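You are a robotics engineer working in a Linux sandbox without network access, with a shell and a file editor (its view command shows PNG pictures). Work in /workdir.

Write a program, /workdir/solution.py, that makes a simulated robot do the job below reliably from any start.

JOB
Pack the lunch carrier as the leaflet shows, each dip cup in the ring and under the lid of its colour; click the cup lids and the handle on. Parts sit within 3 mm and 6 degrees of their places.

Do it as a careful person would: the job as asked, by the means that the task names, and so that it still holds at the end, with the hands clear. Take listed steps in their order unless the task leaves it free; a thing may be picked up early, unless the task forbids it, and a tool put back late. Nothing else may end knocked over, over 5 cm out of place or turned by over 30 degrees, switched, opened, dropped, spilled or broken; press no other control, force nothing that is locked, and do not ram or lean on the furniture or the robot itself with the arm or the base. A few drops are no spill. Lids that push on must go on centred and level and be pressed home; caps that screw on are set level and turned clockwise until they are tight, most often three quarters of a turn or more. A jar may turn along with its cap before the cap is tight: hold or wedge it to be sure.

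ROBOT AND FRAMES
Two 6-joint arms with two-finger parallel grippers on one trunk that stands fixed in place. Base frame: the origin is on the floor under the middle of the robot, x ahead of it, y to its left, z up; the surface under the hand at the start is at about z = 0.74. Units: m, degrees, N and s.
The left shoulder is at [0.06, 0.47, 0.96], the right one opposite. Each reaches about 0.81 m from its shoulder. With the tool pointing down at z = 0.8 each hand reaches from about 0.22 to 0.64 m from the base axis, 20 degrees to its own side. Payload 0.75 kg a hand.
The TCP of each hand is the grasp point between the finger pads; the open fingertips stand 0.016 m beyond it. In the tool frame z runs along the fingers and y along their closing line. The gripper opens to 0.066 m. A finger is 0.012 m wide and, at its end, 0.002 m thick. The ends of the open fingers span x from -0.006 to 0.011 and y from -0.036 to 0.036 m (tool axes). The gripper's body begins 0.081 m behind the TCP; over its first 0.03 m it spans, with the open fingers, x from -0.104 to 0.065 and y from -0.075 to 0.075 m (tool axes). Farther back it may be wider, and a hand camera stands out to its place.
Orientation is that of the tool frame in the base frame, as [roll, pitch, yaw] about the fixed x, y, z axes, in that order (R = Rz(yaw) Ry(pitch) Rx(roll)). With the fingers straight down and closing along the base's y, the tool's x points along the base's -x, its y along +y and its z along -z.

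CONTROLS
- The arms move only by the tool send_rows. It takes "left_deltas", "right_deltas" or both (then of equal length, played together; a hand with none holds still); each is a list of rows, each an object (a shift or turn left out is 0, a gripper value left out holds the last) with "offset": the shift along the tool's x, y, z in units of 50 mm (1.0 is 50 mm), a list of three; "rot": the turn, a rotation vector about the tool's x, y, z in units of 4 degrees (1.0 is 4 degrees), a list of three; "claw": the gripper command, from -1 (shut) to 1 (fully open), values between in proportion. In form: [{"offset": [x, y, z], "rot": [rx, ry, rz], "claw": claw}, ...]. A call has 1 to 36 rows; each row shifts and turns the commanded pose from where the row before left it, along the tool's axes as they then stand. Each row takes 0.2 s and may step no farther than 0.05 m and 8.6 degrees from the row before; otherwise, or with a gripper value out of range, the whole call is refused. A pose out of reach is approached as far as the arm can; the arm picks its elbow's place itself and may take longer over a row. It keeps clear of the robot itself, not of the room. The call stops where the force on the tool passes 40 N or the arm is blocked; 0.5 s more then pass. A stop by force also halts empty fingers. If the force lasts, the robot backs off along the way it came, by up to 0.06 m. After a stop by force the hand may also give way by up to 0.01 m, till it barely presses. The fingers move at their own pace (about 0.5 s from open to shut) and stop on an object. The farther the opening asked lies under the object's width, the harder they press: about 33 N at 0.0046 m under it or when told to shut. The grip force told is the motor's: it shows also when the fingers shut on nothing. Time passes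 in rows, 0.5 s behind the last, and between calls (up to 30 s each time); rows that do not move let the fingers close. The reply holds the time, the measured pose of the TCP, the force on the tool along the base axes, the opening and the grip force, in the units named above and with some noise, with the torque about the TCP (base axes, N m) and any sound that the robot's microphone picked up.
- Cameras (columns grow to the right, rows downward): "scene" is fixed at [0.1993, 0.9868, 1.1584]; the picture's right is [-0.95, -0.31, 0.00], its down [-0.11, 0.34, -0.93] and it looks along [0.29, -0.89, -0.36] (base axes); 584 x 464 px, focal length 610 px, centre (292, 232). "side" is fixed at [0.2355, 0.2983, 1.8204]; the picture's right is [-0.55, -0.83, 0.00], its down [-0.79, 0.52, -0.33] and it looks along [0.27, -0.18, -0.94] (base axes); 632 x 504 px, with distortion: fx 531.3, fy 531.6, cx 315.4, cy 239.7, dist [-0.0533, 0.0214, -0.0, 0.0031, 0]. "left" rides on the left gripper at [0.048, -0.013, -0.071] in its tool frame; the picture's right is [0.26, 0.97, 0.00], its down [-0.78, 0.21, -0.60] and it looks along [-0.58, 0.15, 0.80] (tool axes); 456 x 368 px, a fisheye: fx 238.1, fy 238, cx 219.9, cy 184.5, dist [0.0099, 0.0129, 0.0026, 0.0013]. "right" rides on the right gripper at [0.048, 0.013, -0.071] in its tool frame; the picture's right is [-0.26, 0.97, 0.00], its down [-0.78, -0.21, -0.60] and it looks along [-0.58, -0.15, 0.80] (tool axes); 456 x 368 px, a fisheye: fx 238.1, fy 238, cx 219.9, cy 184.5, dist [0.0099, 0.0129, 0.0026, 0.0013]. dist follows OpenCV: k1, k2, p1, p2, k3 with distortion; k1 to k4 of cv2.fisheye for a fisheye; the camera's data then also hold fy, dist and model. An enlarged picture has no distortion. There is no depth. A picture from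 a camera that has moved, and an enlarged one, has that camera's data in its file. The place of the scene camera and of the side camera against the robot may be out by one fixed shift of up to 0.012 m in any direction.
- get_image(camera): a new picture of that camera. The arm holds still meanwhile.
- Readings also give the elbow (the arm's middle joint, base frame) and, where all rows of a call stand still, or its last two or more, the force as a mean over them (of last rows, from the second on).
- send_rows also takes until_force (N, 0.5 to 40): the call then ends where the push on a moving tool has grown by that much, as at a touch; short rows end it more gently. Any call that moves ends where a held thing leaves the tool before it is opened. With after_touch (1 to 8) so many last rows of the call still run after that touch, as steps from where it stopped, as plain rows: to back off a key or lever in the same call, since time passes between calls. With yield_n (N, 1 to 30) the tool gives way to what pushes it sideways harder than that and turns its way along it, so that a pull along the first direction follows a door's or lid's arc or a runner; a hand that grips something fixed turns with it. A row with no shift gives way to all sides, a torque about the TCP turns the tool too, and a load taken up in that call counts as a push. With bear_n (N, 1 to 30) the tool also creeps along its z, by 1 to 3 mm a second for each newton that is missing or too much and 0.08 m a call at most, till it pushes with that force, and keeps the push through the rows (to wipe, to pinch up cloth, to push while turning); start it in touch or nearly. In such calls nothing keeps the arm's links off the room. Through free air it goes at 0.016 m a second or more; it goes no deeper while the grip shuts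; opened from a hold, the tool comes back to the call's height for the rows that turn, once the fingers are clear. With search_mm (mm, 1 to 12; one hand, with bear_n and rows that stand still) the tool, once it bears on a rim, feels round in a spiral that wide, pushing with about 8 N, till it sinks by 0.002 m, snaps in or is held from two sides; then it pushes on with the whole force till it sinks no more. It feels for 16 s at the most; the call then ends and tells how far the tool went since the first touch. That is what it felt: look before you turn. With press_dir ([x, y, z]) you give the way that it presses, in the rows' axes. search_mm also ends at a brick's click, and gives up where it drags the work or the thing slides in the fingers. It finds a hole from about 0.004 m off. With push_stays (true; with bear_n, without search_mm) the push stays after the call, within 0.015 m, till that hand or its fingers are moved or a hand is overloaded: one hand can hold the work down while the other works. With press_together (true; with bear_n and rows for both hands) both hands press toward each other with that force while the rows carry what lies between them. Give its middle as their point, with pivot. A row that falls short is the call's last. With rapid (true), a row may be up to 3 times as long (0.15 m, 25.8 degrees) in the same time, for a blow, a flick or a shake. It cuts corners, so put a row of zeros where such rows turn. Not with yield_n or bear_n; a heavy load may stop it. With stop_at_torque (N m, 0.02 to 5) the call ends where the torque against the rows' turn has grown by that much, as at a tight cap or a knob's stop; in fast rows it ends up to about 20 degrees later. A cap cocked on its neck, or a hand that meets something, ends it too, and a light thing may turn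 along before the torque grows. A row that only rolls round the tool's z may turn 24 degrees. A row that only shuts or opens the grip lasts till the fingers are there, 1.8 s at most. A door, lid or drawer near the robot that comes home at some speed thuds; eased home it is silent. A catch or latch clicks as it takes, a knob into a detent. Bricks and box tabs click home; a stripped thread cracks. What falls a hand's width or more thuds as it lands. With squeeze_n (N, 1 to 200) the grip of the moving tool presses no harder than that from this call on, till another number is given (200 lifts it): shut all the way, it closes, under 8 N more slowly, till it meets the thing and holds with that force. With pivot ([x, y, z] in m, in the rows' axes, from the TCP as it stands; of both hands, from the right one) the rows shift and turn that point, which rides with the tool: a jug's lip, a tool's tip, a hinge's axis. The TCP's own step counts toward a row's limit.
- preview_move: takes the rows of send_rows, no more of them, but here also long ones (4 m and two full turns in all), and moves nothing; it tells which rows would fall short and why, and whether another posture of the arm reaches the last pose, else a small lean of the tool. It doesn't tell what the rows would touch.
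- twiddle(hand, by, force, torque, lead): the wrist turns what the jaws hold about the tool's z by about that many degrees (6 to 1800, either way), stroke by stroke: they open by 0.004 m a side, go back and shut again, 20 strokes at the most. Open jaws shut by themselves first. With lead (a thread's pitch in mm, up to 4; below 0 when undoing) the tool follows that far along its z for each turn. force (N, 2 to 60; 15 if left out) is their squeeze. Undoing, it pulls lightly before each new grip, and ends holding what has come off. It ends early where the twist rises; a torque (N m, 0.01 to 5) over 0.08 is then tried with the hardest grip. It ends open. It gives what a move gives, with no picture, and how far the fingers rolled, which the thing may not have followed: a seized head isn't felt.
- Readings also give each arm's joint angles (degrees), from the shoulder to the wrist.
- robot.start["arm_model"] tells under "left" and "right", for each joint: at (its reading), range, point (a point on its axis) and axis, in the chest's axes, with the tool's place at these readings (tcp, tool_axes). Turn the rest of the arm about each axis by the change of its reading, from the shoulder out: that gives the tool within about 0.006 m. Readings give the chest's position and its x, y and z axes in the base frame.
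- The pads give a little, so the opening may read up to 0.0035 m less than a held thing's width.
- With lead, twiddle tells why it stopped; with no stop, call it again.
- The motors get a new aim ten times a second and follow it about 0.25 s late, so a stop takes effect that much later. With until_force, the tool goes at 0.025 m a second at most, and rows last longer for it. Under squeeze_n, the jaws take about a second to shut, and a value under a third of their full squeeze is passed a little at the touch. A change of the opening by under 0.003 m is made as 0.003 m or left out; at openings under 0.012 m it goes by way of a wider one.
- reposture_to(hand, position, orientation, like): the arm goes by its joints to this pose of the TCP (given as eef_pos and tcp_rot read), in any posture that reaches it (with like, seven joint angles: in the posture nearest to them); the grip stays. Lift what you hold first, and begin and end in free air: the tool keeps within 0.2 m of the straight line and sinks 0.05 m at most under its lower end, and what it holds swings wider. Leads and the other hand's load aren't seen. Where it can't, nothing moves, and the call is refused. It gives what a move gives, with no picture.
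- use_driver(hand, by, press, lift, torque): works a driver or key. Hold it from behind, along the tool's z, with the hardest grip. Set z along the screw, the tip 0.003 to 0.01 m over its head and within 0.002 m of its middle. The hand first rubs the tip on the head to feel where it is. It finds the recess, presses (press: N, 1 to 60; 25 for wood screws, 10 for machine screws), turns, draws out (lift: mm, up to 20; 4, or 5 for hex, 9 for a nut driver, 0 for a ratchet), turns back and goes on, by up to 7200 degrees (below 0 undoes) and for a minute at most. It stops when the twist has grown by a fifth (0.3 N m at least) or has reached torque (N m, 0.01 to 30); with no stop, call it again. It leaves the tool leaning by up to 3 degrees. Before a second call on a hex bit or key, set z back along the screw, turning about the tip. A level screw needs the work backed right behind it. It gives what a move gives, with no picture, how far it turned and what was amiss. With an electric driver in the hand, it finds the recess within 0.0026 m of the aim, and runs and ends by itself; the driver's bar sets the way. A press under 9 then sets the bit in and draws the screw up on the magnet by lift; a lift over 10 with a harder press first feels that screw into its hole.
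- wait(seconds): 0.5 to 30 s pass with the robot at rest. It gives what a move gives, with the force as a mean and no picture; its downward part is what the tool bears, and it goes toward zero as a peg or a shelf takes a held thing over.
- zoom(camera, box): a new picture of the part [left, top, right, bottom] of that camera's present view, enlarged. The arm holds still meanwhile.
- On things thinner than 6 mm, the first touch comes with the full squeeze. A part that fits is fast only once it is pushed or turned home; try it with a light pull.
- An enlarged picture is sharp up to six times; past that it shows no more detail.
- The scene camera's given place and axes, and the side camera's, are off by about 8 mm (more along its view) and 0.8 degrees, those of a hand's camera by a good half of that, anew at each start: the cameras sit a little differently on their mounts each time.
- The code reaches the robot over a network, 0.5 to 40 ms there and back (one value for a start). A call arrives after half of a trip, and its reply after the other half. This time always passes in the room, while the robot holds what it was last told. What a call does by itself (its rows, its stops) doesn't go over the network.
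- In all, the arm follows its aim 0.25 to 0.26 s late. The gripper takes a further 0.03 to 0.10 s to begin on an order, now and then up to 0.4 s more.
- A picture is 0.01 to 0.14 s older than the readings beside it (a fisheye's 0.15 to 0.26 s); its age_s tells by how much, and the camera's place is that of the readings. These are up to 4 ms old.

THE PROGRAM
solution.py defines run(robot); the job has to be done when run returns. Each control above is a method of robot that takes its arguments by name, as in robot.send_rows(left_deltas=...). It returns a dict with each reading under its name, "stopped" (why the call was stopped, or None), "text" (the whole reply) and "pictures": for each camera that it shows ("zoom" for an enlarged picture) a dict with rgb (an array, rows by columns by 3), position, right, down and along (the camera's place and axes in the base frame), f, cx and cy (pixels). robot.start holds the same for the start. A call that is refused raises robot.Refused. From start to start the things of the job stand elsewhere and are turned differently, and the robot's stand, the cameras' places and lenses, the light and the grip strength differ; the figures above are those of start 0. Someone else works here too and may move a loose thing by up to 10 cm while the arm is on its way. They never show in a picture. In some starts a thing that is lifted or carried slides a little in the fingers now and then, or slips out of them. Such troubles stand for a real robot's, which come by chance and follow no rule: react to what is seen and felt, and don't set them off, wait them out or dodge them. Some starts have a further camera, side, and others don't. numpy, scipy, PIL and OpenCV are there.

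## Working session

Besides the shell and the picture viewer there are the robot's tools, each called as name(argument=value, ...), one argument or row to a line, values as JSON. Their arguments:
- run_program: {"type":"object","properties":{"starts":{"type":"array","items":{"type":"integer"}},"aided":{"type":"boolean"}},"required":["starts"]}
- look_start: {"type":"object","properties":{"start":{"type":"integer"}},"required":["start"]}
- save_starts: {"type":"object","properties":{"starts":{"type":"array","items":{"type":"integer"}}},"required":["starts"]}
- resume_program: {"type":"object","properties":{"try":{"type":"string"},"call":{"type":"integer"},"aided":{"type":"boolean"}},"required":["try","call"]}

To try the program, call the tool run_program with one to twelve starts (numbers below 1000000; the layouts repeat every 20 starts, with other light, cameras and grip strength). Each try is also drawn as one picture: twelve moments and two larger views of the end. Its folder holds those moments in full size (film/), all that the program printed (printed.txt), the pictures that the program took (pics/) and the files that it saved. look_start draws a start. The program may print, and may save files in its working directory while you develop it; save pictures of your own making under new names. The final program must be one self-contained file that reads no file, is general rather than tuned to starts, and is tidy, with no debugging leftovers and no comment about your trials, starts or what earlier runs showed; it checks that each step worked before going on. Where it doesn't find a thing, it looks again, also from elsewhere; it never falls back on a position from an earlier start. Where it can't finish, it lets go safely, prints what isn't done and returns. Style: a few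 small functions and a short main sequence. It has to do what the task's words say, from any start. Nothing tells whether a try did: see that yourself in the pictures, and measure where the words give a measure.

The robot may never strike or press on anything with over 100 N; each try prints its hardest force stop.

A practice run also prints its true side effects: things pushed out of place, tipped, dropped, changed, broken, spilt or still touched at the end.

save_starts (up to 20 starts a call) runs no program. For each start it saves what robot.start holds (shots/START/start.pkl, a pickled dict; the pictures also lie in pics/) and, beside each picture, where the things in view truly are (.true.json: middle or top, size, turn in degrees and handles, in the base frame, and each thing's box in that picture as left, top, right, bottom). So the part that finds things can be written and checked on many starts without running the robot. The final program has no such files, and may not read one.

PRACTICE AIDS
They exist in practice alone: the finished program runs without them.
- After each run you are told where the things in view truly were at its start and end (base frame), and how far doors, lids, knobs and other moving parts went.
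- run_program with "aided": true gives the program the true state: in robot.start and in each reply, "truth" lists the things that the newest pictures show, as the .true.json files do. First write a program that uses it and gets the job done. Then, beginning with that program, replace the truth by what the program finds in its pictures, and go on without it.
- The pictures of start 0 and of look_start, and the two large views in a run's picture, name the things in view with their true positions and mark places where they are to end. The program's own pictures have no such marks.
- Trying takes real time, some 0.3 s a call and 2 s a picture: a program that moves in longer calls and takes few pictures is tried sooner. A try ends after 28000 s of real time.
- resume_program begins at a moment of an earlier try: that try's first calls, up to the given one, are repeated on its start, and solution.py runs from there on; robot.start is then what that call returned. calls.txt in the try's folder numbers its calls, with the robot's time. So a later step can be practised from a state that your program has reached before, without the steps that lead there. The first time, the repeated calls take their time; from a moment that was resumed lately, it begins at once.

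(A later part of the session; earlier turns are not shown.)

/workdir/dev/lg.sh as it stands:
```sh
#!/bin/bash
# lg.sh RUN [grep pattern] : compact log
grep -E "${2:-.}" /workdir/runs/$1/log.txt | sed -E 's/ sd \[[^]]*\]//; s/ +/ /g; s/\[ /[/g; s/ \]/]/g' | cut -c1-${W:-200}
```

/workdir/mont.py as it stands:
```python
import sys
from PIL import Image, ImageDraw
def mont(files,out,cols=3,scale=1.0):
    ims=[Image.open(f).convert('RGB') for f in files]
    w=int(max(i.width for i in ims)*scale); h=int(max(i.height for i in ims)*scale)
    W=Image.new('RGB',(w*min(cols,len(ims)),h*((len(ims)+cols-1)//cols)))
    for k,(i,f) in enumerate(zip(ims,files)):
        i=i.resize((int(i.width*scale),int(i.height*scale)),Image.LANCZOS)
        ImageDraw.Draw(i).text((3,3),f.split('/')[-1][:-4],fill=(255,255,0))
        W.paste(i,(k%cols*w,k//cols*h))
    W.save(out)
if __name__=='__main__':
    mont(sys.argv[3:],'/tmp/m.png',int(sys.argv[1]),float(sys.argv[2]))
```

```bash
cd /workdir/dev; for s in 8 13; do ./lg.sh 035_start$s | awk '/plan frame/,/ERROR/' | grep -v "move . \(park\|hover\|find\)"   | sed -E 's/ q \[[^]]*\] F/ F/; s/ moved \[[^]]*\]//' | cut -c1-170; done
```

```text
[124 216s] plan frame 0.2s left start [438. 140.8 740.] yaw 72.1 lean [0. -0.] axis [0.0, 0.0, -1.0] goal [300. 110.9 740.] yaw 180.0 lean [0. 0.] clear 88 35
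[125 218s] grip l (0.066,) gap 65.8 force 0.0
[129 226s] fit#36 examine<pick_up frame q 0.77 [437.5 140.4 740.4] yaw 72.0 lean [-0.1 0.] | true [441. 147. 824.] yaw -108.0 tilt 0 foot [0.74, 0.908]
[130 227s] move l pick_up to [463.2 209.7 934.4] miss [1.8 1.7 0.1] 0.1deg F [2. -3. 4.8] gap 65.8
[131 230s] grip l (np.float64(0.022),) gap 22.2 force 0.2
[132 230s] fit#37 pick_up<fetch frame q 0.71 [438.7 141.3 741.5] yaw 72.1 lean [0. -0.] | true [441. 147. 824.] yaw -108.0 tilt 0 foot [0.74, 0.908]
[133 230s] move l pick_up to [464.4 211.2 925.5] miss [0.9 -0. 1.4] 0.2deg F [2.3 -1.9 5.2] gap 22.2
[134 232s] move l pick_up to [464.4 211.2 885.5] miss [0.5 0.1 0.9] 0.2deg F [1.5 -1.2 4.3] gap 22.2
[135 234s] grip l (0,) gap 5.5 force 29.6
[136 236s] move l pick_up to [464.7 211.1 925.2] miss [-2.3 2. -10.3] 1.2deg F [0.3 -0.1 -11.9] gap 5.5
[137 237s] move l set_down to [462.4 213.1 1020.] miss [0.9 -0.9 -3.8] 0.5deg F [3.8 -2.2 -9.3] gap 5.5
[138 242s] move l set_down to [225.7 114.1 1020.] miss [-1.9 0.3 1.9] 0.3deg F [7.4 -13.9 -0.5] gap 5.5
[139 244s] move l set_down to [225.7 114.1 928.7] miss [-1.1 0.3 1.9] 0.2deg F [0.3 -2.1 0.9] gap 5.5
[140 244s] fit#38 track<set_down frame q 0.30 [291.1 112.2 783.] yaw 179.7 lean [-3.1 -2.2] | true [284. 142. 846.] yaw 29.0 tilt 20 foot [0.731, 0.962]
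[140 244s] fit#39 track<set_down frame q 0.27 [284.7 103.5 775.8] yaw 178.1 lean [-0.8 -5.8] | true [284. 142. 846.] yaw 29.0 tilt 20 foot [0.731, 0.962]
[141 246s] move l set_down to [225.7 114.1 901.7] miss [0.5 -1. 1.9] 0.7deg F [0.2 -2.8 5.1] gap 5.5
[142 247s] move l set_down to [225.7 114.1 879.7] miss [-3.3 -8.1 8.2] 2.0deg F [-0.8 -9.6 15.] gap 5.5
[143 249s] grip l (0.014499999999999999,) gap 14.5 force 0.2
[144 251s] move l let_go to [222.4 107.6 938.] miss [-0.4 -0.1 5.7] 0.8deg F [0.9 0.4 -8.3] gap 14.5
[145 251s] fit#40 examine<set_down frame q 0.35 [300.2 108.5 746.] yaw 179.9 lean [-2.2 1.] | true [298. 143. 824.] yaw 24.0 tilt 0 foot [0.74, 0.908]
[145 251s] STEP 2 lower_on ['blue tin'] cpu 74
[145 251s] ERROR Traceback (most recent call last):
[127 226s] plan frame 0.2s left start [436.3 112.4 740.] yaw -179.4 lean [0. 0.] axis [0.0, 0.0, -1.0] goal [350. 89.7 740.] yaw 180.0 lean [0. 0.] clear 113 45
[128 228s] grip l (0.066,) gap 65.9 force 0.1
[132 234s] fit#40 examine<pick_up frame q 0.75 [436.4 115.1 737.2] yaw -179.4 lean [-0.2 -0.1] | true [437. 110. 824.] yaw 0.0 tilt 0 foot [0.74, 0.908]
[133 235s] move l pick_up to [359.4 110.4 931.2] miss [0.5 -0.5 -1.2] 0.3deg F [10.2 -11.1 0.1] gap 65.9
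[134 237s] grip l (np.float64(0.022),) gap 21.8 force 0.0
[135 237s] fit#41 pick_up<fetch frame q 0.76 [437.7 114.9 739.3] yaw -179.8 lean [-0.1 -0.3] | true [437. 110. 824.] yaw 0.0 tilt 0 foot [0.74, 0.908]
[136 238s] move l pick_up to [360.9 111.5 923.7] miss [-0.7 0.9 -3.] 0.6deg F [-0.3 0.2 3.2] gap 21.8
[137 240s] move l pick_up to [360.7 111.5 883.7] miss [0.5 -0.5 1.3] 0.2deg F [2.3 -1.3 4.3] gap 21.8
[138 241s] grip l (0,) gap 5.4 force 31.1
[139 243s] move l pick_up to [361.1 110.9 924.5] miss [-0.3 0. -3.2] 0.8deg F [1.2 -0.8 -10.4] gap 5.8
[140 244s] move l set_down to [360.8 110.9 1020.] miss [-1.4 0. -0.7] 0.2deg F [1.8 -2.7 -9.4] gap 5.8
[141 246s] move l set_down to [272.7 86.2 1020.] miss [0.1 0.9 -2.] 0.5deg F [8.5 -15.3 -0.3] gap 5.8
[142 247s] move l set_down to [272.7 86.2 929.9] miss [0.2 -0.1 -3.6] 0.1deg F [0.7 -1.3 0.5] gap 5.8
[143 247s] fit#42 track<set_down frame q 0.20 [342.4 81.9 780.6] yaw -177.3 lean [4.3 -1.4] | true [342. 81. 856.] yaw 3.0 tilt 12 foot [0.753, 0.96]
[143 247s] fit#43 track<set_down frame q 0.50 [332.6 71.9 774.5] yaw -175.1 lean [6.7 -4.2] | true [342. 81. 856.] yaw 3.0 tilt 12 foot [0.753, 0.96]
[144 249s] move l set_down to [279.1 92.8 905.5] miss [0.4 -1.8 0.3] 0.3deg F [-4.2 9.7 -3.6] gap 5.8
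[145 251s] move l set_down to [279.1 92.8 883.5] miss [-6.8 -6.3 9.3] 1.2deg F [-4.5 -4.7 17.7] gap 5.8
[146 252s] grip l (0.014799999999999999,) gap 14.7 force 0.5
[147 253s] move l let_go to [272.8 84.4 937.] miss [-0.8 -2.5 7.2] 1.1deg F [0.1 0. -6.4] gap 14.7
[148 253s] fit#44 examine<set_down frame q 0.34 [338.1 69.4 752.6] yaw -175.0 lean [-1.2 -2.2] | true [338. 75. 830.] yaw 6.0 tilt 7 foot [0.738, 0.922]
[148 253s] STEP 2 lower_on ['blue tin'] cpu 69
[148 253s] ERROR Traceback (most recent call last):
```

```bash
cd /workdir/dev; cat > ctx.sh <<'EOF'
#!/bin/bash
# ctx.sh RUN pattern before after [max lines]
W=260 /workdir/dev/lg.sh $1 | grep -v "move . \(park\|hover\|find\)\| grip " | sed -E 's/ q \[[^]]*\] F/ F/; s/ moved \[[^]]*\]//; s/ foot.*//; s/^\[([0-9]+) [0-9]+s\]/\1/; s/ gap [0-9.]+$//' | grep -m${5:-1} -B$3 -A$4 -E "$2" | cut -c1-150
EOF
chmod +x ctx.sh; ./ctx.sh 035_start10 'PRINT' 19 0 1; ./ctx.sh 035_start1 PRINT 16 0; ./lg.sh 035_start10 'plan green cap' | cut -c1-170
```

```text
432 fit#129 see_past<centre_on green cup q 0.79 [326.4 176.1 867.4] yaw 151.0 lean [0.1 0.1] | true [320. 174. 858.] yaw -173.0 tilt 0
433 move l descend to [325.3 176.8 893.9] miss [-0.2 0.5 -1.8] 0.4deg F [-0.2 -1.7 3.7]
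434 fit#130 track<descend green cap q 0.76 [327.5 176.8 875.7] yaw 150.8 lean [-0.1 -0.1] | true [326. 175. 882.] yaw 82.0 tilt 1
434 MISS green cap h 10 [-0.6 -1.1 -1.7] [-0.1 -0.1 -0.2]
435 move l steer to [326.4 177.5 906.] miss [1.4 -2.5 2.] 0.5deg F [-0.1 -1.3 -7.]
436 move l descend to [325.3 176.9 893.8] miss [0.1 0.9 1.2] 0.3deg F [2.3 -1.5 4.8]
437 fit#131 track<descend green cap q 0.72 [328.2 177. 878.4] yaw 151.2 lean [0. 0.3] | true [327. 176. 886.] yaw 83.0 tilt 1
437 MISS green cap h 10 [-1.1 -1.7 1.] [-0.2 0.3 0.2]
438 move l steer to [327. 177.8 908.8] miss [0.7 -2. 0.9] 0.5deg F [-1.1 -0.1 -7.1]
439 move l descend to [325.3 176.9 893.8] miss [-0.9 0.2 0.9] 0.1deg F [1.1 -2.4 4.8]
440 fit#132 track<descend green cap q 0.73 [326.8 176.1 878.4] yaw 151.0 lean [0.2 0.2] | true [325. 175. 885.] yaw 83.0 tilt 1
440 MISS green cap h 10 [-0.3 -0.2 1.] [0.1 0.3 -0.]
441 move l centre_on to [325.3 177. 886.8] miss [-0.3 -0.5 -0.] 0.2deg F [0.6 -1.2 7.4]
443 fit#133 track<centre_on green cap q 0.47 [325.9 174.3 869.] yaw 151.2 lean [0.4 -0.1] | true [325. 173. 876.] yaw 81.0 tilt 5
443 fit#134 track<centre_on green cap q 0.67 [326.4 174.3 869.4] yaw 150.4 lean [-0.9 -11.1] | true [325. 173. 876.] yaw 81.0 tilt 5
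444 move l centre_on to [325.3 177. 883.8] miss [-1. -1.5 1.4] 0.2deg F [2.6 -3.5 10.2]
446 fit#135 track<centre_on green cap q 0.68 [326.6 175.4 868.2] yaw 150.4 lean [-1.6 -11.4] | true [326. 174. 874.] yaw 77.0 tilt 16
447 move l centre_on to [325.3 177. 881.8] miss [-0.3 -0.1 0.4] 0.1deg F [1.1 -3.2 2.3]
449 fit#136 track<centre_on green cap q 0.67 [327.1 175.1 868.2] yaw 150.1 lean [-1.8 -11.2] | true [326. 174. 874.] yaw 77.0 tilt 15
449 PRINT Trouble: the green cap does not slip into place. [' arm, goal = centre_on(bench, name, filled_ring_outline, cup_top_outline, CAP_SEAT)', ' s
352 MISS green cup h 30 [0.6 -1.1 0.1] [-0.3 0.1 -0.]
353 fit#109 see_past<centre_on green ring q 0.79 [314.8 31.1 841.2] yaw -24.0 lean [-0. -0.] 
354 move l descend to [318.2 29.3 883.2] miss [1.2 -1. 0.9] 0.1deg F [1.7 -2.3 4.9]
355 fit#110 track<descend green cup q 0.68 [316.1 30.3 851.9] yaw -23.9 lean [0.1 0.1] | true [314. 26. 867.] yaw -83.0 tilt 0
355 MISS green cup h 10 [1.5 -0.2 0.7] [-0.1 -0.1 0.]
356 move l steer to [319.3 28.7 898.] miss [0. -1. -4.7] 0.7deg F [-0.5 1. -7.5]
357 move l descend to [318. 29.4 883.3] miss [0.8 -0.3 0.5] 0.2deg F [5.6 -10.3 1.5]
358 fit#111 track<descend green cup q 0.68 [315.9 31.2 851.5] yaw -23.9 lean [0.2 0.1] | true [314. 27. 867.] yaw -83.0 tilt 0
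358 MISS green cup h 10 [1. 0.4 0.2] [-0.1 -0.2 0.1]
359 move l centre_on to [318. 29.4 876.4] miss [-0.5 0.3 -0.7] 0.3deg F [1.4 -3.1 4.]
361 fit#112 track<centre_on green cup q 0.54 [314.8 30.2 842.4] yaw -24.0 lean [0.2 0.2] | true [313. 26. 859.] yaw -82.0 tilt 1
361 fit#113 track<centre_on green cup q 0.63 [312.9 28.4 844.9] yaw -25.5 lean [9.3 -1.1] | true [313. 26. 859.] yaw -82.0 tilt 1
362 move l centre_on to [318. 29.4 873.4] miss [0.6 -1.4 1.2] 0.1deg F [-8.7 14.6 -1.6]
364 fit#114 track<centre_on green cup q 0.55 [314.2 27. 846.5] yaw -25.3 lean [9.3 -1.3] | true [315. 25. 861.] yaw -81.0 tilt 6
365 move l centre_on to [318. 29.4 871.4] miss [0.6 -0.9 1.2] 0.3deg F [8.8 -13.8 3.4]
367 fit#115 track<centre_on green cup q 0.63 [311.7 29.2 845.] yaw -25.5 lean [9.5 -1.3] | true [312. 27. 859.] yaw -81.0 tilt 0
367 PRINT Trouble: the green cup does not slip into place. [' arm, goal = centre_on(bench, name, ring_outline, ring_outline, 0)', ' settle(arm, arm, g
[77 117s] plan green cap 0.2s None
[77 117s] plan green cap 0.4s right start [604.9 -212.8 744.] yaw 75.0 lean [-0. 0.] axis [0.21, 0.0, -0.98] goal [300. 97.1 740.] yaw 90.0 lean [0. 0.] clear 8 12
[99 178s] plan green cap 0.3s left start [299.1 97.5 740.5] yaw -75.0 lean [-0. 0.] axis [0.41, 0.0, -0.91] goal [480. 597.1 744.] yaw -90.0 lean [0. 0.] clear 33 9
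[412 632s] plan green cap 0.1s left start [481.6 599. 742.1] yaw -75.0 lean [0. 0.] axis [0.0, 0.0, -1.0] goal [320.3 176.9 863.6] yaw 151.0 lean [-0. 0.] clear 22 4
[462 725s] plan green cap 0.1s left start [483.8 599.1 744.5] yaw -75.0 lean [0. 0.] axis [0.0, 0.0, -1.0] goal [320.3 176.9 863.6] yaw 151.0 lean [-0. 0.] clear 22 4
[505 811s] plan green cap 0.1s left start [486.1 601.2 744.8] yaw -75.0 lean [0. 0.] axis [0.0, 0.0, -1.0] goal [320.3 176.9 863.6] yaw 151.0 lean [-0. 0.] clear 19 4
[560 908s] plan green cap 0.1s left start [488.5 602.8 744.6] yaw -75.0 lean [0. 0.] axis [0.0, 0.0, -1.0] goal [320.3 176.9 863.6] yaw 151.0 lean [-0. 0.] clear 18 4
[602 985s] plan green cap 0.1s left start [491.7 606.8 746.] yaw -75.0 lean [0. -0.] axis [0.0, 0.0, -1.0] goal [320.3 176.9 863.6] yaw 151.0 lean [-0. 0.] clear 15 4
[653 1069s] plan green cap 0.1s left start [494. 611. 749.6] yaw -75.0 lean [0. 0.] axis [0.0, 0.0, -1.0] goal [320.3 176.9 863.6] yaw 151.0 lean [-0. 0.] clear 12 4
```

```bash
cd /workdir/runs/035_start10;  ../../dev/lg.sh 035_start10 'see_past<centre_on green cup' | cut -c1-170; python ../../mont.py 3 1.25 f0127.jpg f0129.jpg f0132.jpg
```

```text
[429 658s] fit#127 see_past<centre_on green cup q 0.82 [321.2 176.3 866.] yaw 151.0 lean [-0.2 0.2] moved [0.9 -0.7 2.4] | true [320. 174. 858.] yaw -173.0 tilt 0 foot [0
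[432 660s] fit#129 see_past<centre_on green cup q 0.79 [326.4 176.1 867.4] yaw 151.0 lean [0.1 0.1] moved [5.2 -0.2 1.5] | true [320. 174. 858.] yaw -173.0 tilt 0 foot [0
[478 750s] fit#142 see_past<centre_on green cup q 0.82 [321.8 177.7 864.1] yaw 151.0 lean [-0.9 0.6] moved [0.4 -0.3 0.7] | true [320. 176. 858.] yaw 176.0 tilt 0 foot [0
[481 752s] fit#144 see_past<centre_on green cup q 0.79 [325.9 177.3 864.] yaw 151.0 lean [0. -0.] moved [4.1 -0.4 -0.1] | true [320. 176. 858.] yaw 176.0 tilt 0 foot [0.8
[521 836s] fit#155 see_past<centre_on green cup q 0.85 [322.7 177.1 863.4] yaw 151.0 lean [-0. -0.2] moved [0.2 0.3 0.2] | true [321. 176. 858.] yaw 171.0 tilt 0 foot [0.
[524 838s] fit#157 see_past<centre_on green cup q 0.82 [326.3 176.4 863.8] yaw 151.0 lean [-0. 0.] moved [3.6 -0.8 0.4] | true [321. 176. 858.] yaw 171.0 tilt 0 foot [0.8
[576 933s] fit#172 see_past<centre_on green cup q 0.83 [322.8 176.7 863.6] yaw 151.0 lean [-0.7 -0.] moved [0.3 -0.2 0.5] | true [321. 175. 858.] yaw 167.0 tilt 0 foot [0
[579 935s] fit#174 see_past<centre_on green cup q 0.82 [326.5 176. 864.1] yaw 151.0 lean [-0. 0.] moved [3.7 -0.7 0.4] | true [321. 175. 858.] yaw 167.0 tilt 0 foot [0.84
[618 1010s] fit#185 see_past<centre_on green cup q 0.76 [322.7 176.8 864.1] yaw 151.0 lean [0.1 0.1] moved [0.2 -0.1 0.9] | true [322. 175. 858.] yaw 164.0 tilt 0 foot [0
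[621 1012s] fit#187 see_past<centre_on green cup q 0.80 [326.1 175.5 863.7] yaw 151.0 lean [0. -0.1] moved [3.5 -1.3 -0.4] | true [322. 175. 858.] yaw 164.0 tilt 0 foot [
[669 1094s] fit#202 see_past<centre_on green cup q 0.83 [323.5 176.4 863.2] yaw 151.0 lean [-0.7 -0.6] moved [1.1 -0.5 0.] | true [322. 175. 858.] yaw 164.0 tilt 0 foot [
[672 1096s] fit#204 see_past<centre_on green cup q 0.63 [325.6 174.4 864.6] yaw 151.0 lean [0. 0.1] moved [2. -2. 1.4] | true [322. 175. 858.] yaw 164.0 tilt 0 foot [0.84
```

View /tmp/m.png

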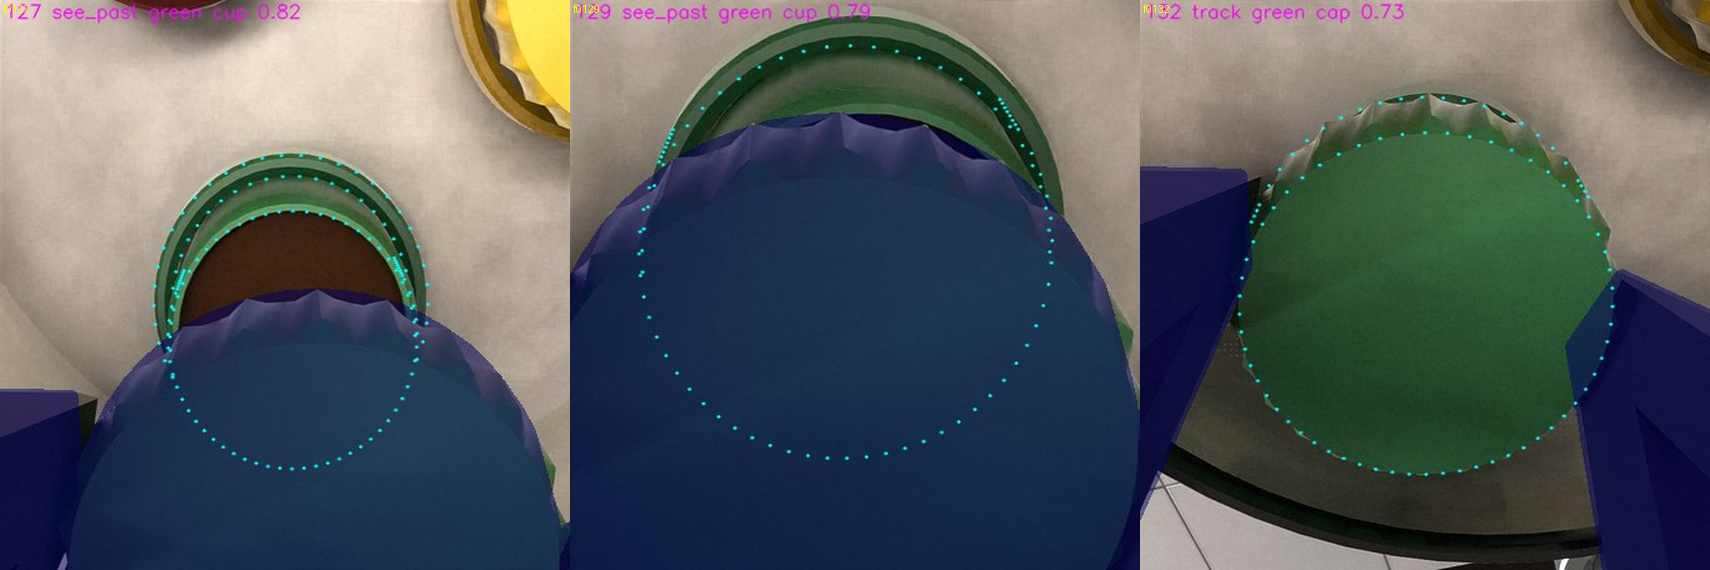

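```bash
cd /workdir/dev; ./ctx.sh 035_start12 'STOPPED' 3 1 3; ./ctx.sh 035_start12 'another way' 2 2;  echo; ./ctx.sh 035_start11 'sit well' 10 3; ./ctx.sh 035_start11 'another way' 3 2
```

```text
148 move l pick_up to [508.2 98.9 926.6] miss [-0.3 0.8 -4.6] 0.9deg F [22.9 -16.4 2.6]
149 move l pick_up to [509.8 90.7 887.5] miss [-0. -0.9 -1.] 0.5deg F [3.9 -3.2 4.7]
151 move l pick_up to [510. 90. 924.1] miss [-0.3 0.1 -8.3] 1.2deg F [-18.6 12.7 -8.5]
152 STOPPED stopped in row 3 (left hand): the force on the tool passed its limit at 40 N (the readings are from after the stop); the commanded pose is
152 move l set_down to [481.8 111.5 1020.] miss [16.2 -11.7 -104.3] 4.3deg F [-6.7 4.7 -5.]
--
173 move l pick_up to [506. 97.7 926.5] miss [0.7 0.8 2.6] 0.2deg F [18.3 -13.5 4.2]
174 move l pick_up to [508.1 89.7 887.4] miss [-0.5 -0. -1.6] 0.3deg F [2.8 -2. 4.8]
176 move l pick_up to [508.1 89.8 925.4] miss [-1.4 0.2 -10.8] 1.7deg F [-2.9 2.4 -11.1]
177 STOPPED stopped in row 5 (left hand): the force on the tool passed its limit at 40 N (the readings are from after the stop); the commanded pose is
177 move l set_down to [481.4 109.7 1020.] miss [7.9 -6.2 -93.7] 5.9deg F [7. -5.1 1.6]
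--
181 move l set_down to [486.3 107.4 1020.] miss [-0.6 0.7 -8.8] 1.1deg F [27.1 -19.3 4.3]
182 move l set_down to [508.9 89.9 930.8] miss [0.1 -1. -0.4] 0.4deg F [-1.5 1.5 -0.6]
183 fit#48 track<set_down frame q 0.66 [572.9 81.4 780.] yaw 158.6 lean [-7.8 -2.5] | true [572. 61. 861.] yaw -21.0 tilt 9
184 STOPPED stopped in row 4 (left hand): the force on the tool passed its limit at 40 N (the readings are from after the stop); the commanded pose is
184 move l set_down to [509.6 89.8 906.6] miss [-3. 1.4 -6.7] 6.5deg F [-17.9 13.7 -4.]
335 plan red cup 0.1s left start [647. 262.2 744.] yaw -15.0 lean [0. 0.] axis [0.21, 0.0, -0.98] goal [355.7 57. 845.8] yaw -144.9 lean [0. 0.] clear
339 fit#94 examine<pick_up red cup q 0.87 [658. 264.8 744.2] yaw -15.0 lean [-0. 1.3] | true [653. 258. 757.] yaw 18.0 tilt 0
339 PRINT Trouble: the red cup has to be taken in another way. [" arm, goal = fetch(bench, name, goals, 0.07, colour + ' ring', colour + ' cup')", ' p
341 move l let_go to [630.5 265.9 879.1] miss [-1.7 1.5 -15.7] 1.6deg F [17.9 -5.4 -3.1]
343 plan red cup 0.1s left start [657.4 264.8 744.2] yaw -15.0 lean [-0. 0.] axis [0.41, 0.0, -0.91] goal [355.7 57. 845.8] yaw -132.9 lean [0. 0.] cl

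187 fit#52 track<descend blue tin q 0.68 [294. 178. 799.2] yaw 4.6 lean [0.3 -0.2] | true [299. 170. 822.] yaw -175.0 tilt 0
187 MISS blue tin h 50 [0.3 -1.2 0.5] [-0.3 0.2 0.]
188 move l descend to [296.8 231.1 810.4] miss [1.7 -0.9 -0.9] 0.2deg F [1.9 -0.7 2.1]
189 fit#53 track<descend blue tin q 0.69 [296. 178.3 762.5] yaw 4.2 lean [0.1 1.8] | true [300. 170. 786.] yaw -176.0 tilt 2
189 MISS blue tin h 15 [2.4 -1. -1.2] [-0.2 -1.7 -0.3]
190 move l lower_on to [297.3 231. 799.] miss [2. -1.8 -0.5] 0.5deg F [-6.2 5.3 1.]
192 fit#54 track<lower_on blue tin q 0.66 [298.6 174.8 751.5] yaw 4.9 lean [0.4 0.3] | true [303. 167. 775.] yaw -175.0 tilt 0
194 move l let_go to [302.6 228.6 847.9] miss [2.4 -1.9 -1.7] 0.3deg F [-0.8 0.6 -8.4]
195 fit#55 confirm<lower_on blue tin q 0.67 [298.5 175. 749.2] yaw 5.1 lean [0.3 -0.] | true [303. 167. 772.] yaw -175.0 tilt 0
195 CONFIRM blue tin [4.6 -4.5 0.] [-0.3 0.1 0.6] proud 0.4
195 PRINT Trouble: the blue tin does not sit well. [' step(bench, *arguments)', " confirm(bench, eye, name, goal, PARTS[name].outline, 0.006 if name =
197 move l let_go to [305.7 227.7 896.7] miss [1. -1.6 -0.6] 0.1deg F [-0.2 0.4 -7.1]
200 plan blue tin 0.2s left start [298.5 175. 749.2] yaw 5.1 lean [0.3 -0.] axis [0.0, 0.0, -1.0] goal [293.6 179.2 749.1] yaw 4.5 lean [-0. -0.] clea
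204 fit#56 examine<pick_up blue tin q 0.74 [302.7 164.7 746.] yaw 5.0 lean [-0. -0.2] | true [303. 167. 772.] yaw -175.0 tilt 0
508 STEP 11 lower_on ['lid'] cpu 93
508 plan lid 0.3s left start [507.8 -31.9 744.] yaw -45.0 lean [0. -0.] axis [0.41, 0.0, -0.91] goal [303.5 164.8 882.1] yaw -53.1 lean [-0. 0.] clear
513 fit#150 examine<pick_up lid q 0.78 [511.8 -42.5 742.9] yaw -45.0 lean [-0. 0.2] | true [510. -40. 759.] yaw -90.0 tilt 0
513 PRINT Trouble: the lid has to be taken in another way. [" arm, goal = fetch(bench, name, turned(name, bench.places['frame'] @ shift(z=SEATS[name])
515 move l let_go to [447. 29. 910.9] miss [0.3 1.4 -8.3] 0.9deg F [13. -13.1 -2.8]
517 plan lid 0.3s left start [511.7 -42.5 742.9] yaw -45.0 lean [-0. 0.] axis [0.59, 0.0, -0.81] goal [303.5 164.8 882.1] yaw -53.1 lean [-0. 0.] clea
```

```bash
cd /workdir/runs; for d in 034_* 035_*; do echo -n "$d: "; ../dev/lg.sh $d 'plan frame|set_down frame|grip l \(0,\)' | awk '/plan frame/{f=1} f' | grep -v grip | sed -E 's/.*plan frame.*start \[[^]]*\] yaw (\S+) .*axis (\[[^]]*\]) goal \[(\S+) (\S+) .*yaw (\S+) .*/| y0 \1 \2 goal \3 \4/; s/.*(track|examine)<set_down frame q (\S+) .*true \[(\S+) (\S+) .*yaw (\S+) tilt (\S+).*/; \1 \2 (\3 \4) yaw \5 tilt \6/' | tr '\n' ' ' | cut -c1-260; echo; done
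```

```text
034_start0: | y0 66.5 [0.0, 0.0, -1.0] goal 400. 109.8 ; track 0.56 (396. 99.) yaw -2.0 tilt 7 ; examine 0.77 (394. 96.) yaw 0.0 tilt 0 

034_start2: | y0 68.9 [0.0, 0.0, -1.0] goal 400. 100.5 ; track 0.46 (399. 108.) yaw 2.0 tilt 8 ; track 0.62 (399. 108.) yaw 2.0 tilt 8 ; examine 0.79 (398. 95.) yaw -2.0 tilt 0 

034_start3: 
034_start4: | y0 173.2 [0.0, 0.0, -1.0] goal 350. 51.6 ; track 0.28 (346. 56.) yaw 5.0 tilt 11 ; track 0.70 (346. 56.) yaw 5.0 tilt 11 ; examine 0.78 (343. 33.) yaw -1.0 tilt 0 

034_start5: | y0 -167.4 [0.0, 0.0, -1.0] goal 410. 79. | y0 -168.7 [0.0, 0.0, -1.0] goal 410. 79. ; track 0.27 (404. 89.) yaw 3.0 tilt 11 ; track 0.79 (404. 89.) yaw 3.0 tilt 11 ; examine 0.67 (402. 74.) yaw 4.0 tilt 0 

034_start6: | y0 168.4 [0.0, 0.0, -1.0] goal 360. 27.6 ; track 0.28 (359. 28.) yaw 4.0 tilt 12 ; track 0.70 (359. 28.) yaw 4.0 tilt 12 ; examine 0.78 (361. 17.) yaw -3.0 tilt 0 

035_start1: | y0 173.9 [0.0, 0.0, -1.0] goal 300. 66.1 ; track 0.23 (291. 54.) yaw 4.0 tilt 11 ; track 0.42 (291. 54.) yaw 4.0 tilt 11 ; examine 0.66 (281. 41.) yaw 5.0 tilt 0 

035_start10: | y0 161.0 [0.0, 0.0, -1.0] goal 350. 157.1 ; track 0.66 (345. 154.) yaw -180.0 tilt 3 ; examine 0.75 (351. 156.) yaw -180.0 tilt 0 

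035_start11: | y0 177.4 [0.0, 0.0, -1.0] goal 300. 167.2 | y0 176.1 [0.0, 0.0, -1.0] goal 300. 167.2 ; track 0.24 (292. 170.) yaw 8.0 tilt 13 ; track 0.40 (292. 170.) yaw 8.0 tilt 13 ; examine 0.75 (299. 170.) yaw 4.0 tilt 0 

035_start12: | y0 160.6 [-0.1, 0.18, -0.98] goal 400. 68.7 ; track 0.67 (572. 53.) yaw -24.0 tilt 9 ; examine 0.77 (576. 61.) yaw -16.0 tilt 0 | y0 164.0 [-0.1, 0.18, -0.98] goal 400. 68.7 ; track 0.66 (572. 61.) yaw -21.0 tilt 9 ; track 0.69 (575. 70.) yaw -13.0 tilt 8 ; 

035_start13: | y0 -179.4 [0.0, 0.0, -1.0] goal 350. 89.7 ; track 0.20 (342. 81.) yaw 3.0 tilt 12 ; track 0.50 (342. 81.) yaw 3.0 tilt 12 ; examine 0.34 (338. 75.) yaw 6.0 tilt 7 

035_start7: | y0 167.9 [0.0, 0.0, -1.0] goal 350. 63.5 ; track 0.25 (345. 71.) yaw 4.0 tilt 11 ; track 0.53 (345. 71.) yaw 4.0 tilt 11 ; examine 0.78 (345. 56.) yaw 0.0 tilt 0 

035_start8: | y0 72.1 [0.0, 0.0, -1.0] goal 300. 110.9 ; track 0.30 (284. 142.) yaw 29.0 tilt 20 ; track 0.27 (284. 142.) yaw 29.0 tilt 20 ; examine 0.35 (298. 143.) yaw 24.0 tilt 0 

035_start9: | y0 -176.9 [0.0, 0.0, -1.0] goal 350. 107.2 ; track 0.21 (343. 101.) yaw -175.0 tilt 12 ; track 0.57 (343. 101.) yaw -175.0 tilt 12 ; examine 0.77 (338. 81.) yaw 178.0 tilt 0 
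```

```bash
cd /workdir/dev; wc -l *.py; cat a_geom.py b_shapes.py
```

```text
    82 a_geom.py
   169 b_shapes.py
    62 base0.py
   146 c_view.py
   213 d_arm.py
    23 e1.py
    35 e2.py
    21 e3.py
    45 e4.py
    10 e5.py
   185 e_world.py
     4 ed.py
    98 f_plan.py
    82 fit0.py
   336 g_steps.py
    16 lay.py
     7 load.py
   493 p1_core.py
    84 shapes0.py
    23 t_cal.py
    14 t_cal2.py
    22 t_log.py
    43 t_plan.py
    13 t_q.py
    11 t_res.py
    22 t_stiff.py
    28 t_survey.py
    43 t_watch.py
    11 t_z.py
    22 tl.py
    19 view0.py
    26 x_bench.py
    24 x_cap.py
    24 x_prev.py
     3 x_pull.py
    17 x_stair.py
    25 x_sync.py
   104 z_dbg.py
  2605 total
"""Pack the lunch carrier.

Every part is found by fitting its outline to the edges in the hand cameras' pictures. It is then
picked up, brought into line over its place while a camera watches both, lowered, and checked.
"""
from contextlib import suppress
from dataclasses import dataclass
from functools import partial
from itertools import product

import cv2
import numpy as np
from numpy.linalg import inv, norm
from scipy.spatial import cKDTree
from scipy.spatial.transform import Rotation

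TABLE, TRAY = 0.74, 0.744                   # heights of the table top and of a tray's floor
POST, POST_TOP = 0.076, 0.168               # a post's distance from the frame's middle; its height
BASE, TIN_HEIGHT, RIM = 0.006, 0.05, 0.0626
TIN_FLOOR, RING, RING_CIRCLE = 0.007, 0.0074, 0.0337
EAR, PITCH, BAR = 0.0334, 0.045, 0.0522    # heights: a tin's ears, a stacked tin, the handle's bar
SEATS = {'blue tin': 0.007, 'red tin': 0.052, 'yellow tin': 0.097, 'lid': 0.142, 'handle': 0.153}
CAP_SEAT = 0.021
TIP = np.array([0.0034, 0, 0.016])          # between the fingertips, in the tool frame
OPEN = 0.066
UP = np.array([0, 0, 1.0])
DOWN = np.diag([-1.0, 1, -1, 1])            # tool pointing down, closing along y


class Failed(Exception):
    """A step did not work."""


class Lost(Failed):
    """The carrier is not seen where it stood."""


# ---------------------------------------------------------------- geometry

def shift(x=0.0, y=0.0, z=0.0):
    T = np.eye(4)
    T[:3, 3] = x, y, z
    return T


def turn(x=0.0, y=0.0, z=0.0):
    """The pose turned by a rotation vector in degrees."""
    T = np.eye(4)
    T[:3, :3] = cv2.Rodrigues(np.radians([x, y, z]))[0]
    return T


def angles(T):
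    """The rotation vector of a pose, in degrees."""
    return Rotation.from_matrix(T[:3, :3]).as_rotvec(degrees=True)


def turn_about(point, vector):
    return shift(*point) @ turn(*vector) @ shift(*-np.asarray(point))


def apply(T, points):
    return np.asarray(points) @ T[:3, :3].T + T[:3, 3]


def unit(v):
    return v / (norm(v, axis=-1, keepdims=True) + 1e-12)


def heading(v):
    return np.degrees(np.arctan2(v[1], v[0]))


def wrap(angle, period=360):
    return (angle + period / 2) % period - period / 2


def lean(T):
    """The rotation vector, in degrees, that would stand a pose upright."""
    return np.degrees(np.cross(T[:3, 2], UP))


# ---------------------------------------------------------------- outlines
# An outline takes the eye's place in the part's frame and gives the edges seen from there, as
# pieces (points, directions along the edge, directions out of the part, kind of contrast).

def circle(radius, z, count, x=0.0):
    a = (np.arange(count) + 0.5) * 2 * np.pi / count
    out = np.c_[np.cos(a), np.sin(a), 0 * a]
    return out * radius + [x, 0, z], np.cross(UP, out), out


def segment(a, b, count, out):
    a, b = np.array(a, float), np.array(b, float)
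    points = a + np.outer((np.arange(count) + 1) / (count + 1), b - a)
    return points, np.tile(unit(b - a), (count, 1)), np.tile(out, (count, 1))


def tube(points, along, radius, eye, kind):
    out = unit(np.cross(along, points - eye))
    return [(points + s * radius * out, along, s * out, kind) for s in (-1, 1)]


def cylinder(a, b, radius, eye, kind, count, ends=(0, 1), inner=False):
    """A cylinder's silhouette; with inner, also the edge between its side and its visible end."""
    a, b = np.array(a, float), np.array(b, float)
    axis = unit(b - a)
    side = eye - a - (eye - a) @ axis * axis
    front, across, limb = unit(side), np.cross(axis, unit(side)), radius / max(radius, norm(side))
    pieces = []
    for s in (-1, 1) if limb < 0.8 else ():
        out = front * limb + s * across * np.sqrt(1 - limb ** 2)
        steps = max(2, int(count * norm(b - a) / (2 * np.pi * max(radius, 0.008))))
        pieces.append((*segment(a + radius * out, b + radius * out, steps, out), kind))
    ring = circle(1, 0, count)[0]
    out, facing = ring[:, :2] @ [front, across], ring[:, 0] > limb
    for middle, up in [((a, -axis), (b, axis))[i] for i in ends]:
        capped = (eye - middle) @ up > 0
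        for seen, contrast in (facing != capped, kind), (facing & capped & inner, 'any'):
            pieces.append((middle + radius * out[seen], np.cross(axis, out[seen]), out[seen] + up, contrast))
    return pieces


def only(pieces, test):
    masks = [test(piece[0]) for piece in pieces]
    return [(p[m], along[m], out[m], kind) for (p, along, out, kind), m in zip(pieces, masks)]


def clear_of(eye, radius, low, high, solid=True):
    """A test for points not hidden from the eye by an upright cylinder, or by its wall alone."""
    def test(points):
        ray = points[:, None] + unit(eye - points)[:, None] * np.linspace(0.001, 0.16, 80)[:, None]
        r = np.hypot(ray[..., 0], ray[..., 1])
        return ~((r < radius) & (solid | (r > radius - 0.005)) & (ray[..., 2] > low) & (ray[..., 2] < high)).any(1)
    return test


def placed(outline, T, eye):
    """An outline as seen in another frame, in which its part has the pose T."""
    R = T[:3, :3].T
    return [(apply(T, p), along @ R, out @ R, kind) for p, along, out, kind in outline(apply(inv(T), eye))]


def finger_edges(gap, side, back=0.03):
    """A finger's outer and inner edge, each from its tip to so far back."""
    tips = np.array([[0.0083, 0.0019, 0.016], [-0.0015, 0, 0.016]])
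    slopes = np.array([[0.204, 0.436, -1], [-0.347, 0.097, -1]])
    return (np.stack([tips, tips + back * slopes], 1) + [0, gap / 2, 0]) * [1, side, 1]


def fingers_outline(eye):
    pieces = []
    for s in -1, 1:
        outer, inner = finger_edges(OPEN, s)
        pieces += [(*segment(*outer, 20, (1, 0.3 * s, 0)), 'dark'), (*segment(*inner, 20, (-1, -s, 0)), 'dark'),
                   (*segment(outer[0] - [0, 0.0019 * s, 0], inner[0], 8, (0, -s, 1)), 'dark')]
    return pieces


def tray_outline(eye):
    corners = [(-0.17, -0.155), (0.17, -0.155), (0.17, 0.155), (-0.17, 0.155)]
    return [(*segment((*a, 0.013), (*b, 0.013), 24, (*np.add(a, b), 0)), 'pale')
            for a, b in zip(corners, corners[1:] + corners[:1])]


def posts_outline(eye):
    pieces = []
    for x in -POST, POST:
        pieces += cylinder((x, 0, BASE), (x, 0, POST_TOP - 0.002), 0.003, eye, 'any', 14, ends=())
        pieces.append((*circle(0.0015, POST_TOP, 8, x), 'any'))
    return pieces


def disc_outline(eye):
    return [(*circle(0.0655, BASE, 90), 'pale')]


def frame_outline(eye):
    pieces = only(disc_outline(eye), lambda p: abs(p[:, 1]) > 0.012)
    for s in -1, 1:
        corners = np.array([(0.066, -0.01, BASE), (0.085, -0.01, BASE), (0.085, 0.01, BASE), (0.066, 0.01, BASE)])
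        corners[:, 0] *= s
        pieces += [(*segment(a, b, 6, np.cross(b - a, UP)), 'any') for a, b in zip(corners, corners[1:])]
    return pieces + posts_outline(eye)


def rim_outline(eye):
    return tube(*circle(RIM, 0.0486, 100)[:2], 0.0015, eye, 'dark')


def ears_outline(eye):
    pieces = []
    for x in -POST, POST:
        pieces += cylinder((x, 0, EAR), (x, 0, 0.0424), 0.00925, eye, 'any', 24, inner=True)
        pieces.append((*circle(0.006, 0.0424, 16, x), 'any'))
    return pieces


def tin_outline(colour, eye):
    wall = cylinder((0, 0, 0.0045), (0, 0, 0.046), 0.0636, eye, colour, 60, ends=(0,))
    return rim_outline(eye) + only(ears_outline(eye), clear_of(eye, 0.064, 0, TIN_HEIGHT)) + wall


def ring_outline(colour, eye):
    points, along, out = circle(0.01796, 0.0064, 48)
    foot = only([(*circle(0.0206, 0, 48), colour)], lambda p: p @ eye > 0.0103 * norm(eye[:2]) + 0.0004)
    return [(*circle(0.0206, RING, 48), colour), (points, along, -out, colour)] + foot


def cup_outline(colour, eye):
    return cylinder((0, 0, 0.0008), (0, 0, 0.026), 0.01685, eye, colour, 60)


def cup_top_outline(colour, eye):
    return only(cup_outline(colour, eye), lambda p: p[:, 2] > 0.012) + only([(*circle(0.0165, 0.027, 60), 'any')], lambda p: p @ (eye * [1, 1, 0]) > 0)


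def cap_outline(colour, eye):
    top = cylinder((0, 0, 0), (0, 0, 0.0105), 0.0188, eye, colour, 60, ends=(1,), inner=True)[-2:]
    return top + cylinder((0, 0, 0.0003), (0, 0, 0.009), 0.0197, eye, colour, 60, ends=(0,))


def lid_outline(eye):
    return (cylinder((0, 0, 0.005), (0, 0, 0.0075), 0.064, eye, 'blue', 100)
            + cylinder((0, 0, 0.0215), (0, 0, 0.0294), 0.0119, eye, 'dark', 30))


def stack_outline(packed, eye):
    """The frame with these tins, and perhaps the lid, packed into it."""
    if not packed:
        return frame_outline(eye)
    top = SEATS[packed[:3][-1]] + PITCH
    pieces = only(posts_outline(eye), lambda p: (p[:, 2] > top) | ((top - p[:, 2]) % PITCH > 0.02))
    for name in packed[:-1]:
        pieces += placed(ears_outline, shift(z=SEATS[name]), eye)
    return only(pieces, clear_of(eye, 0.064, 0, top + 0.005)) + placed(PARTS[packed[-1]].outline, shift(z=SEATS[packed[-1]]), eye)


def handle_outline(eye):
    pieces = cylinder((-0.0361, 0, BAR), (0.0361, 0, BAR), 0.00894, eye, 'wood', 36)
    bend, radius = np.linspace(0, np.pi / 2, 7), 0.01585
    wire = np.r_[np.linspace((0.04, 0, BAR), (0.057, 0, BAR), 6),
                 np.c_[POST - radius * (1 - np.sin(bend)), 0 * bend, BAR - radius * (1 - np.cos(bend))],
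                 np.linspace((POST, 0, 0.033), (POST, 0, 0.026), 3)]
    for s in -1, 1:
        points = wire * [s, 1, 1]
        pieces += tube(points, unit(np.gradient(points, axis=0)), 0.003, eye, 'any')
        pieces += cylinder((s * POST, 0, 0), (s * POST, 0, 0.02135), 0.00894, eye, 'any', 24, inner=True)
    return pieces
```

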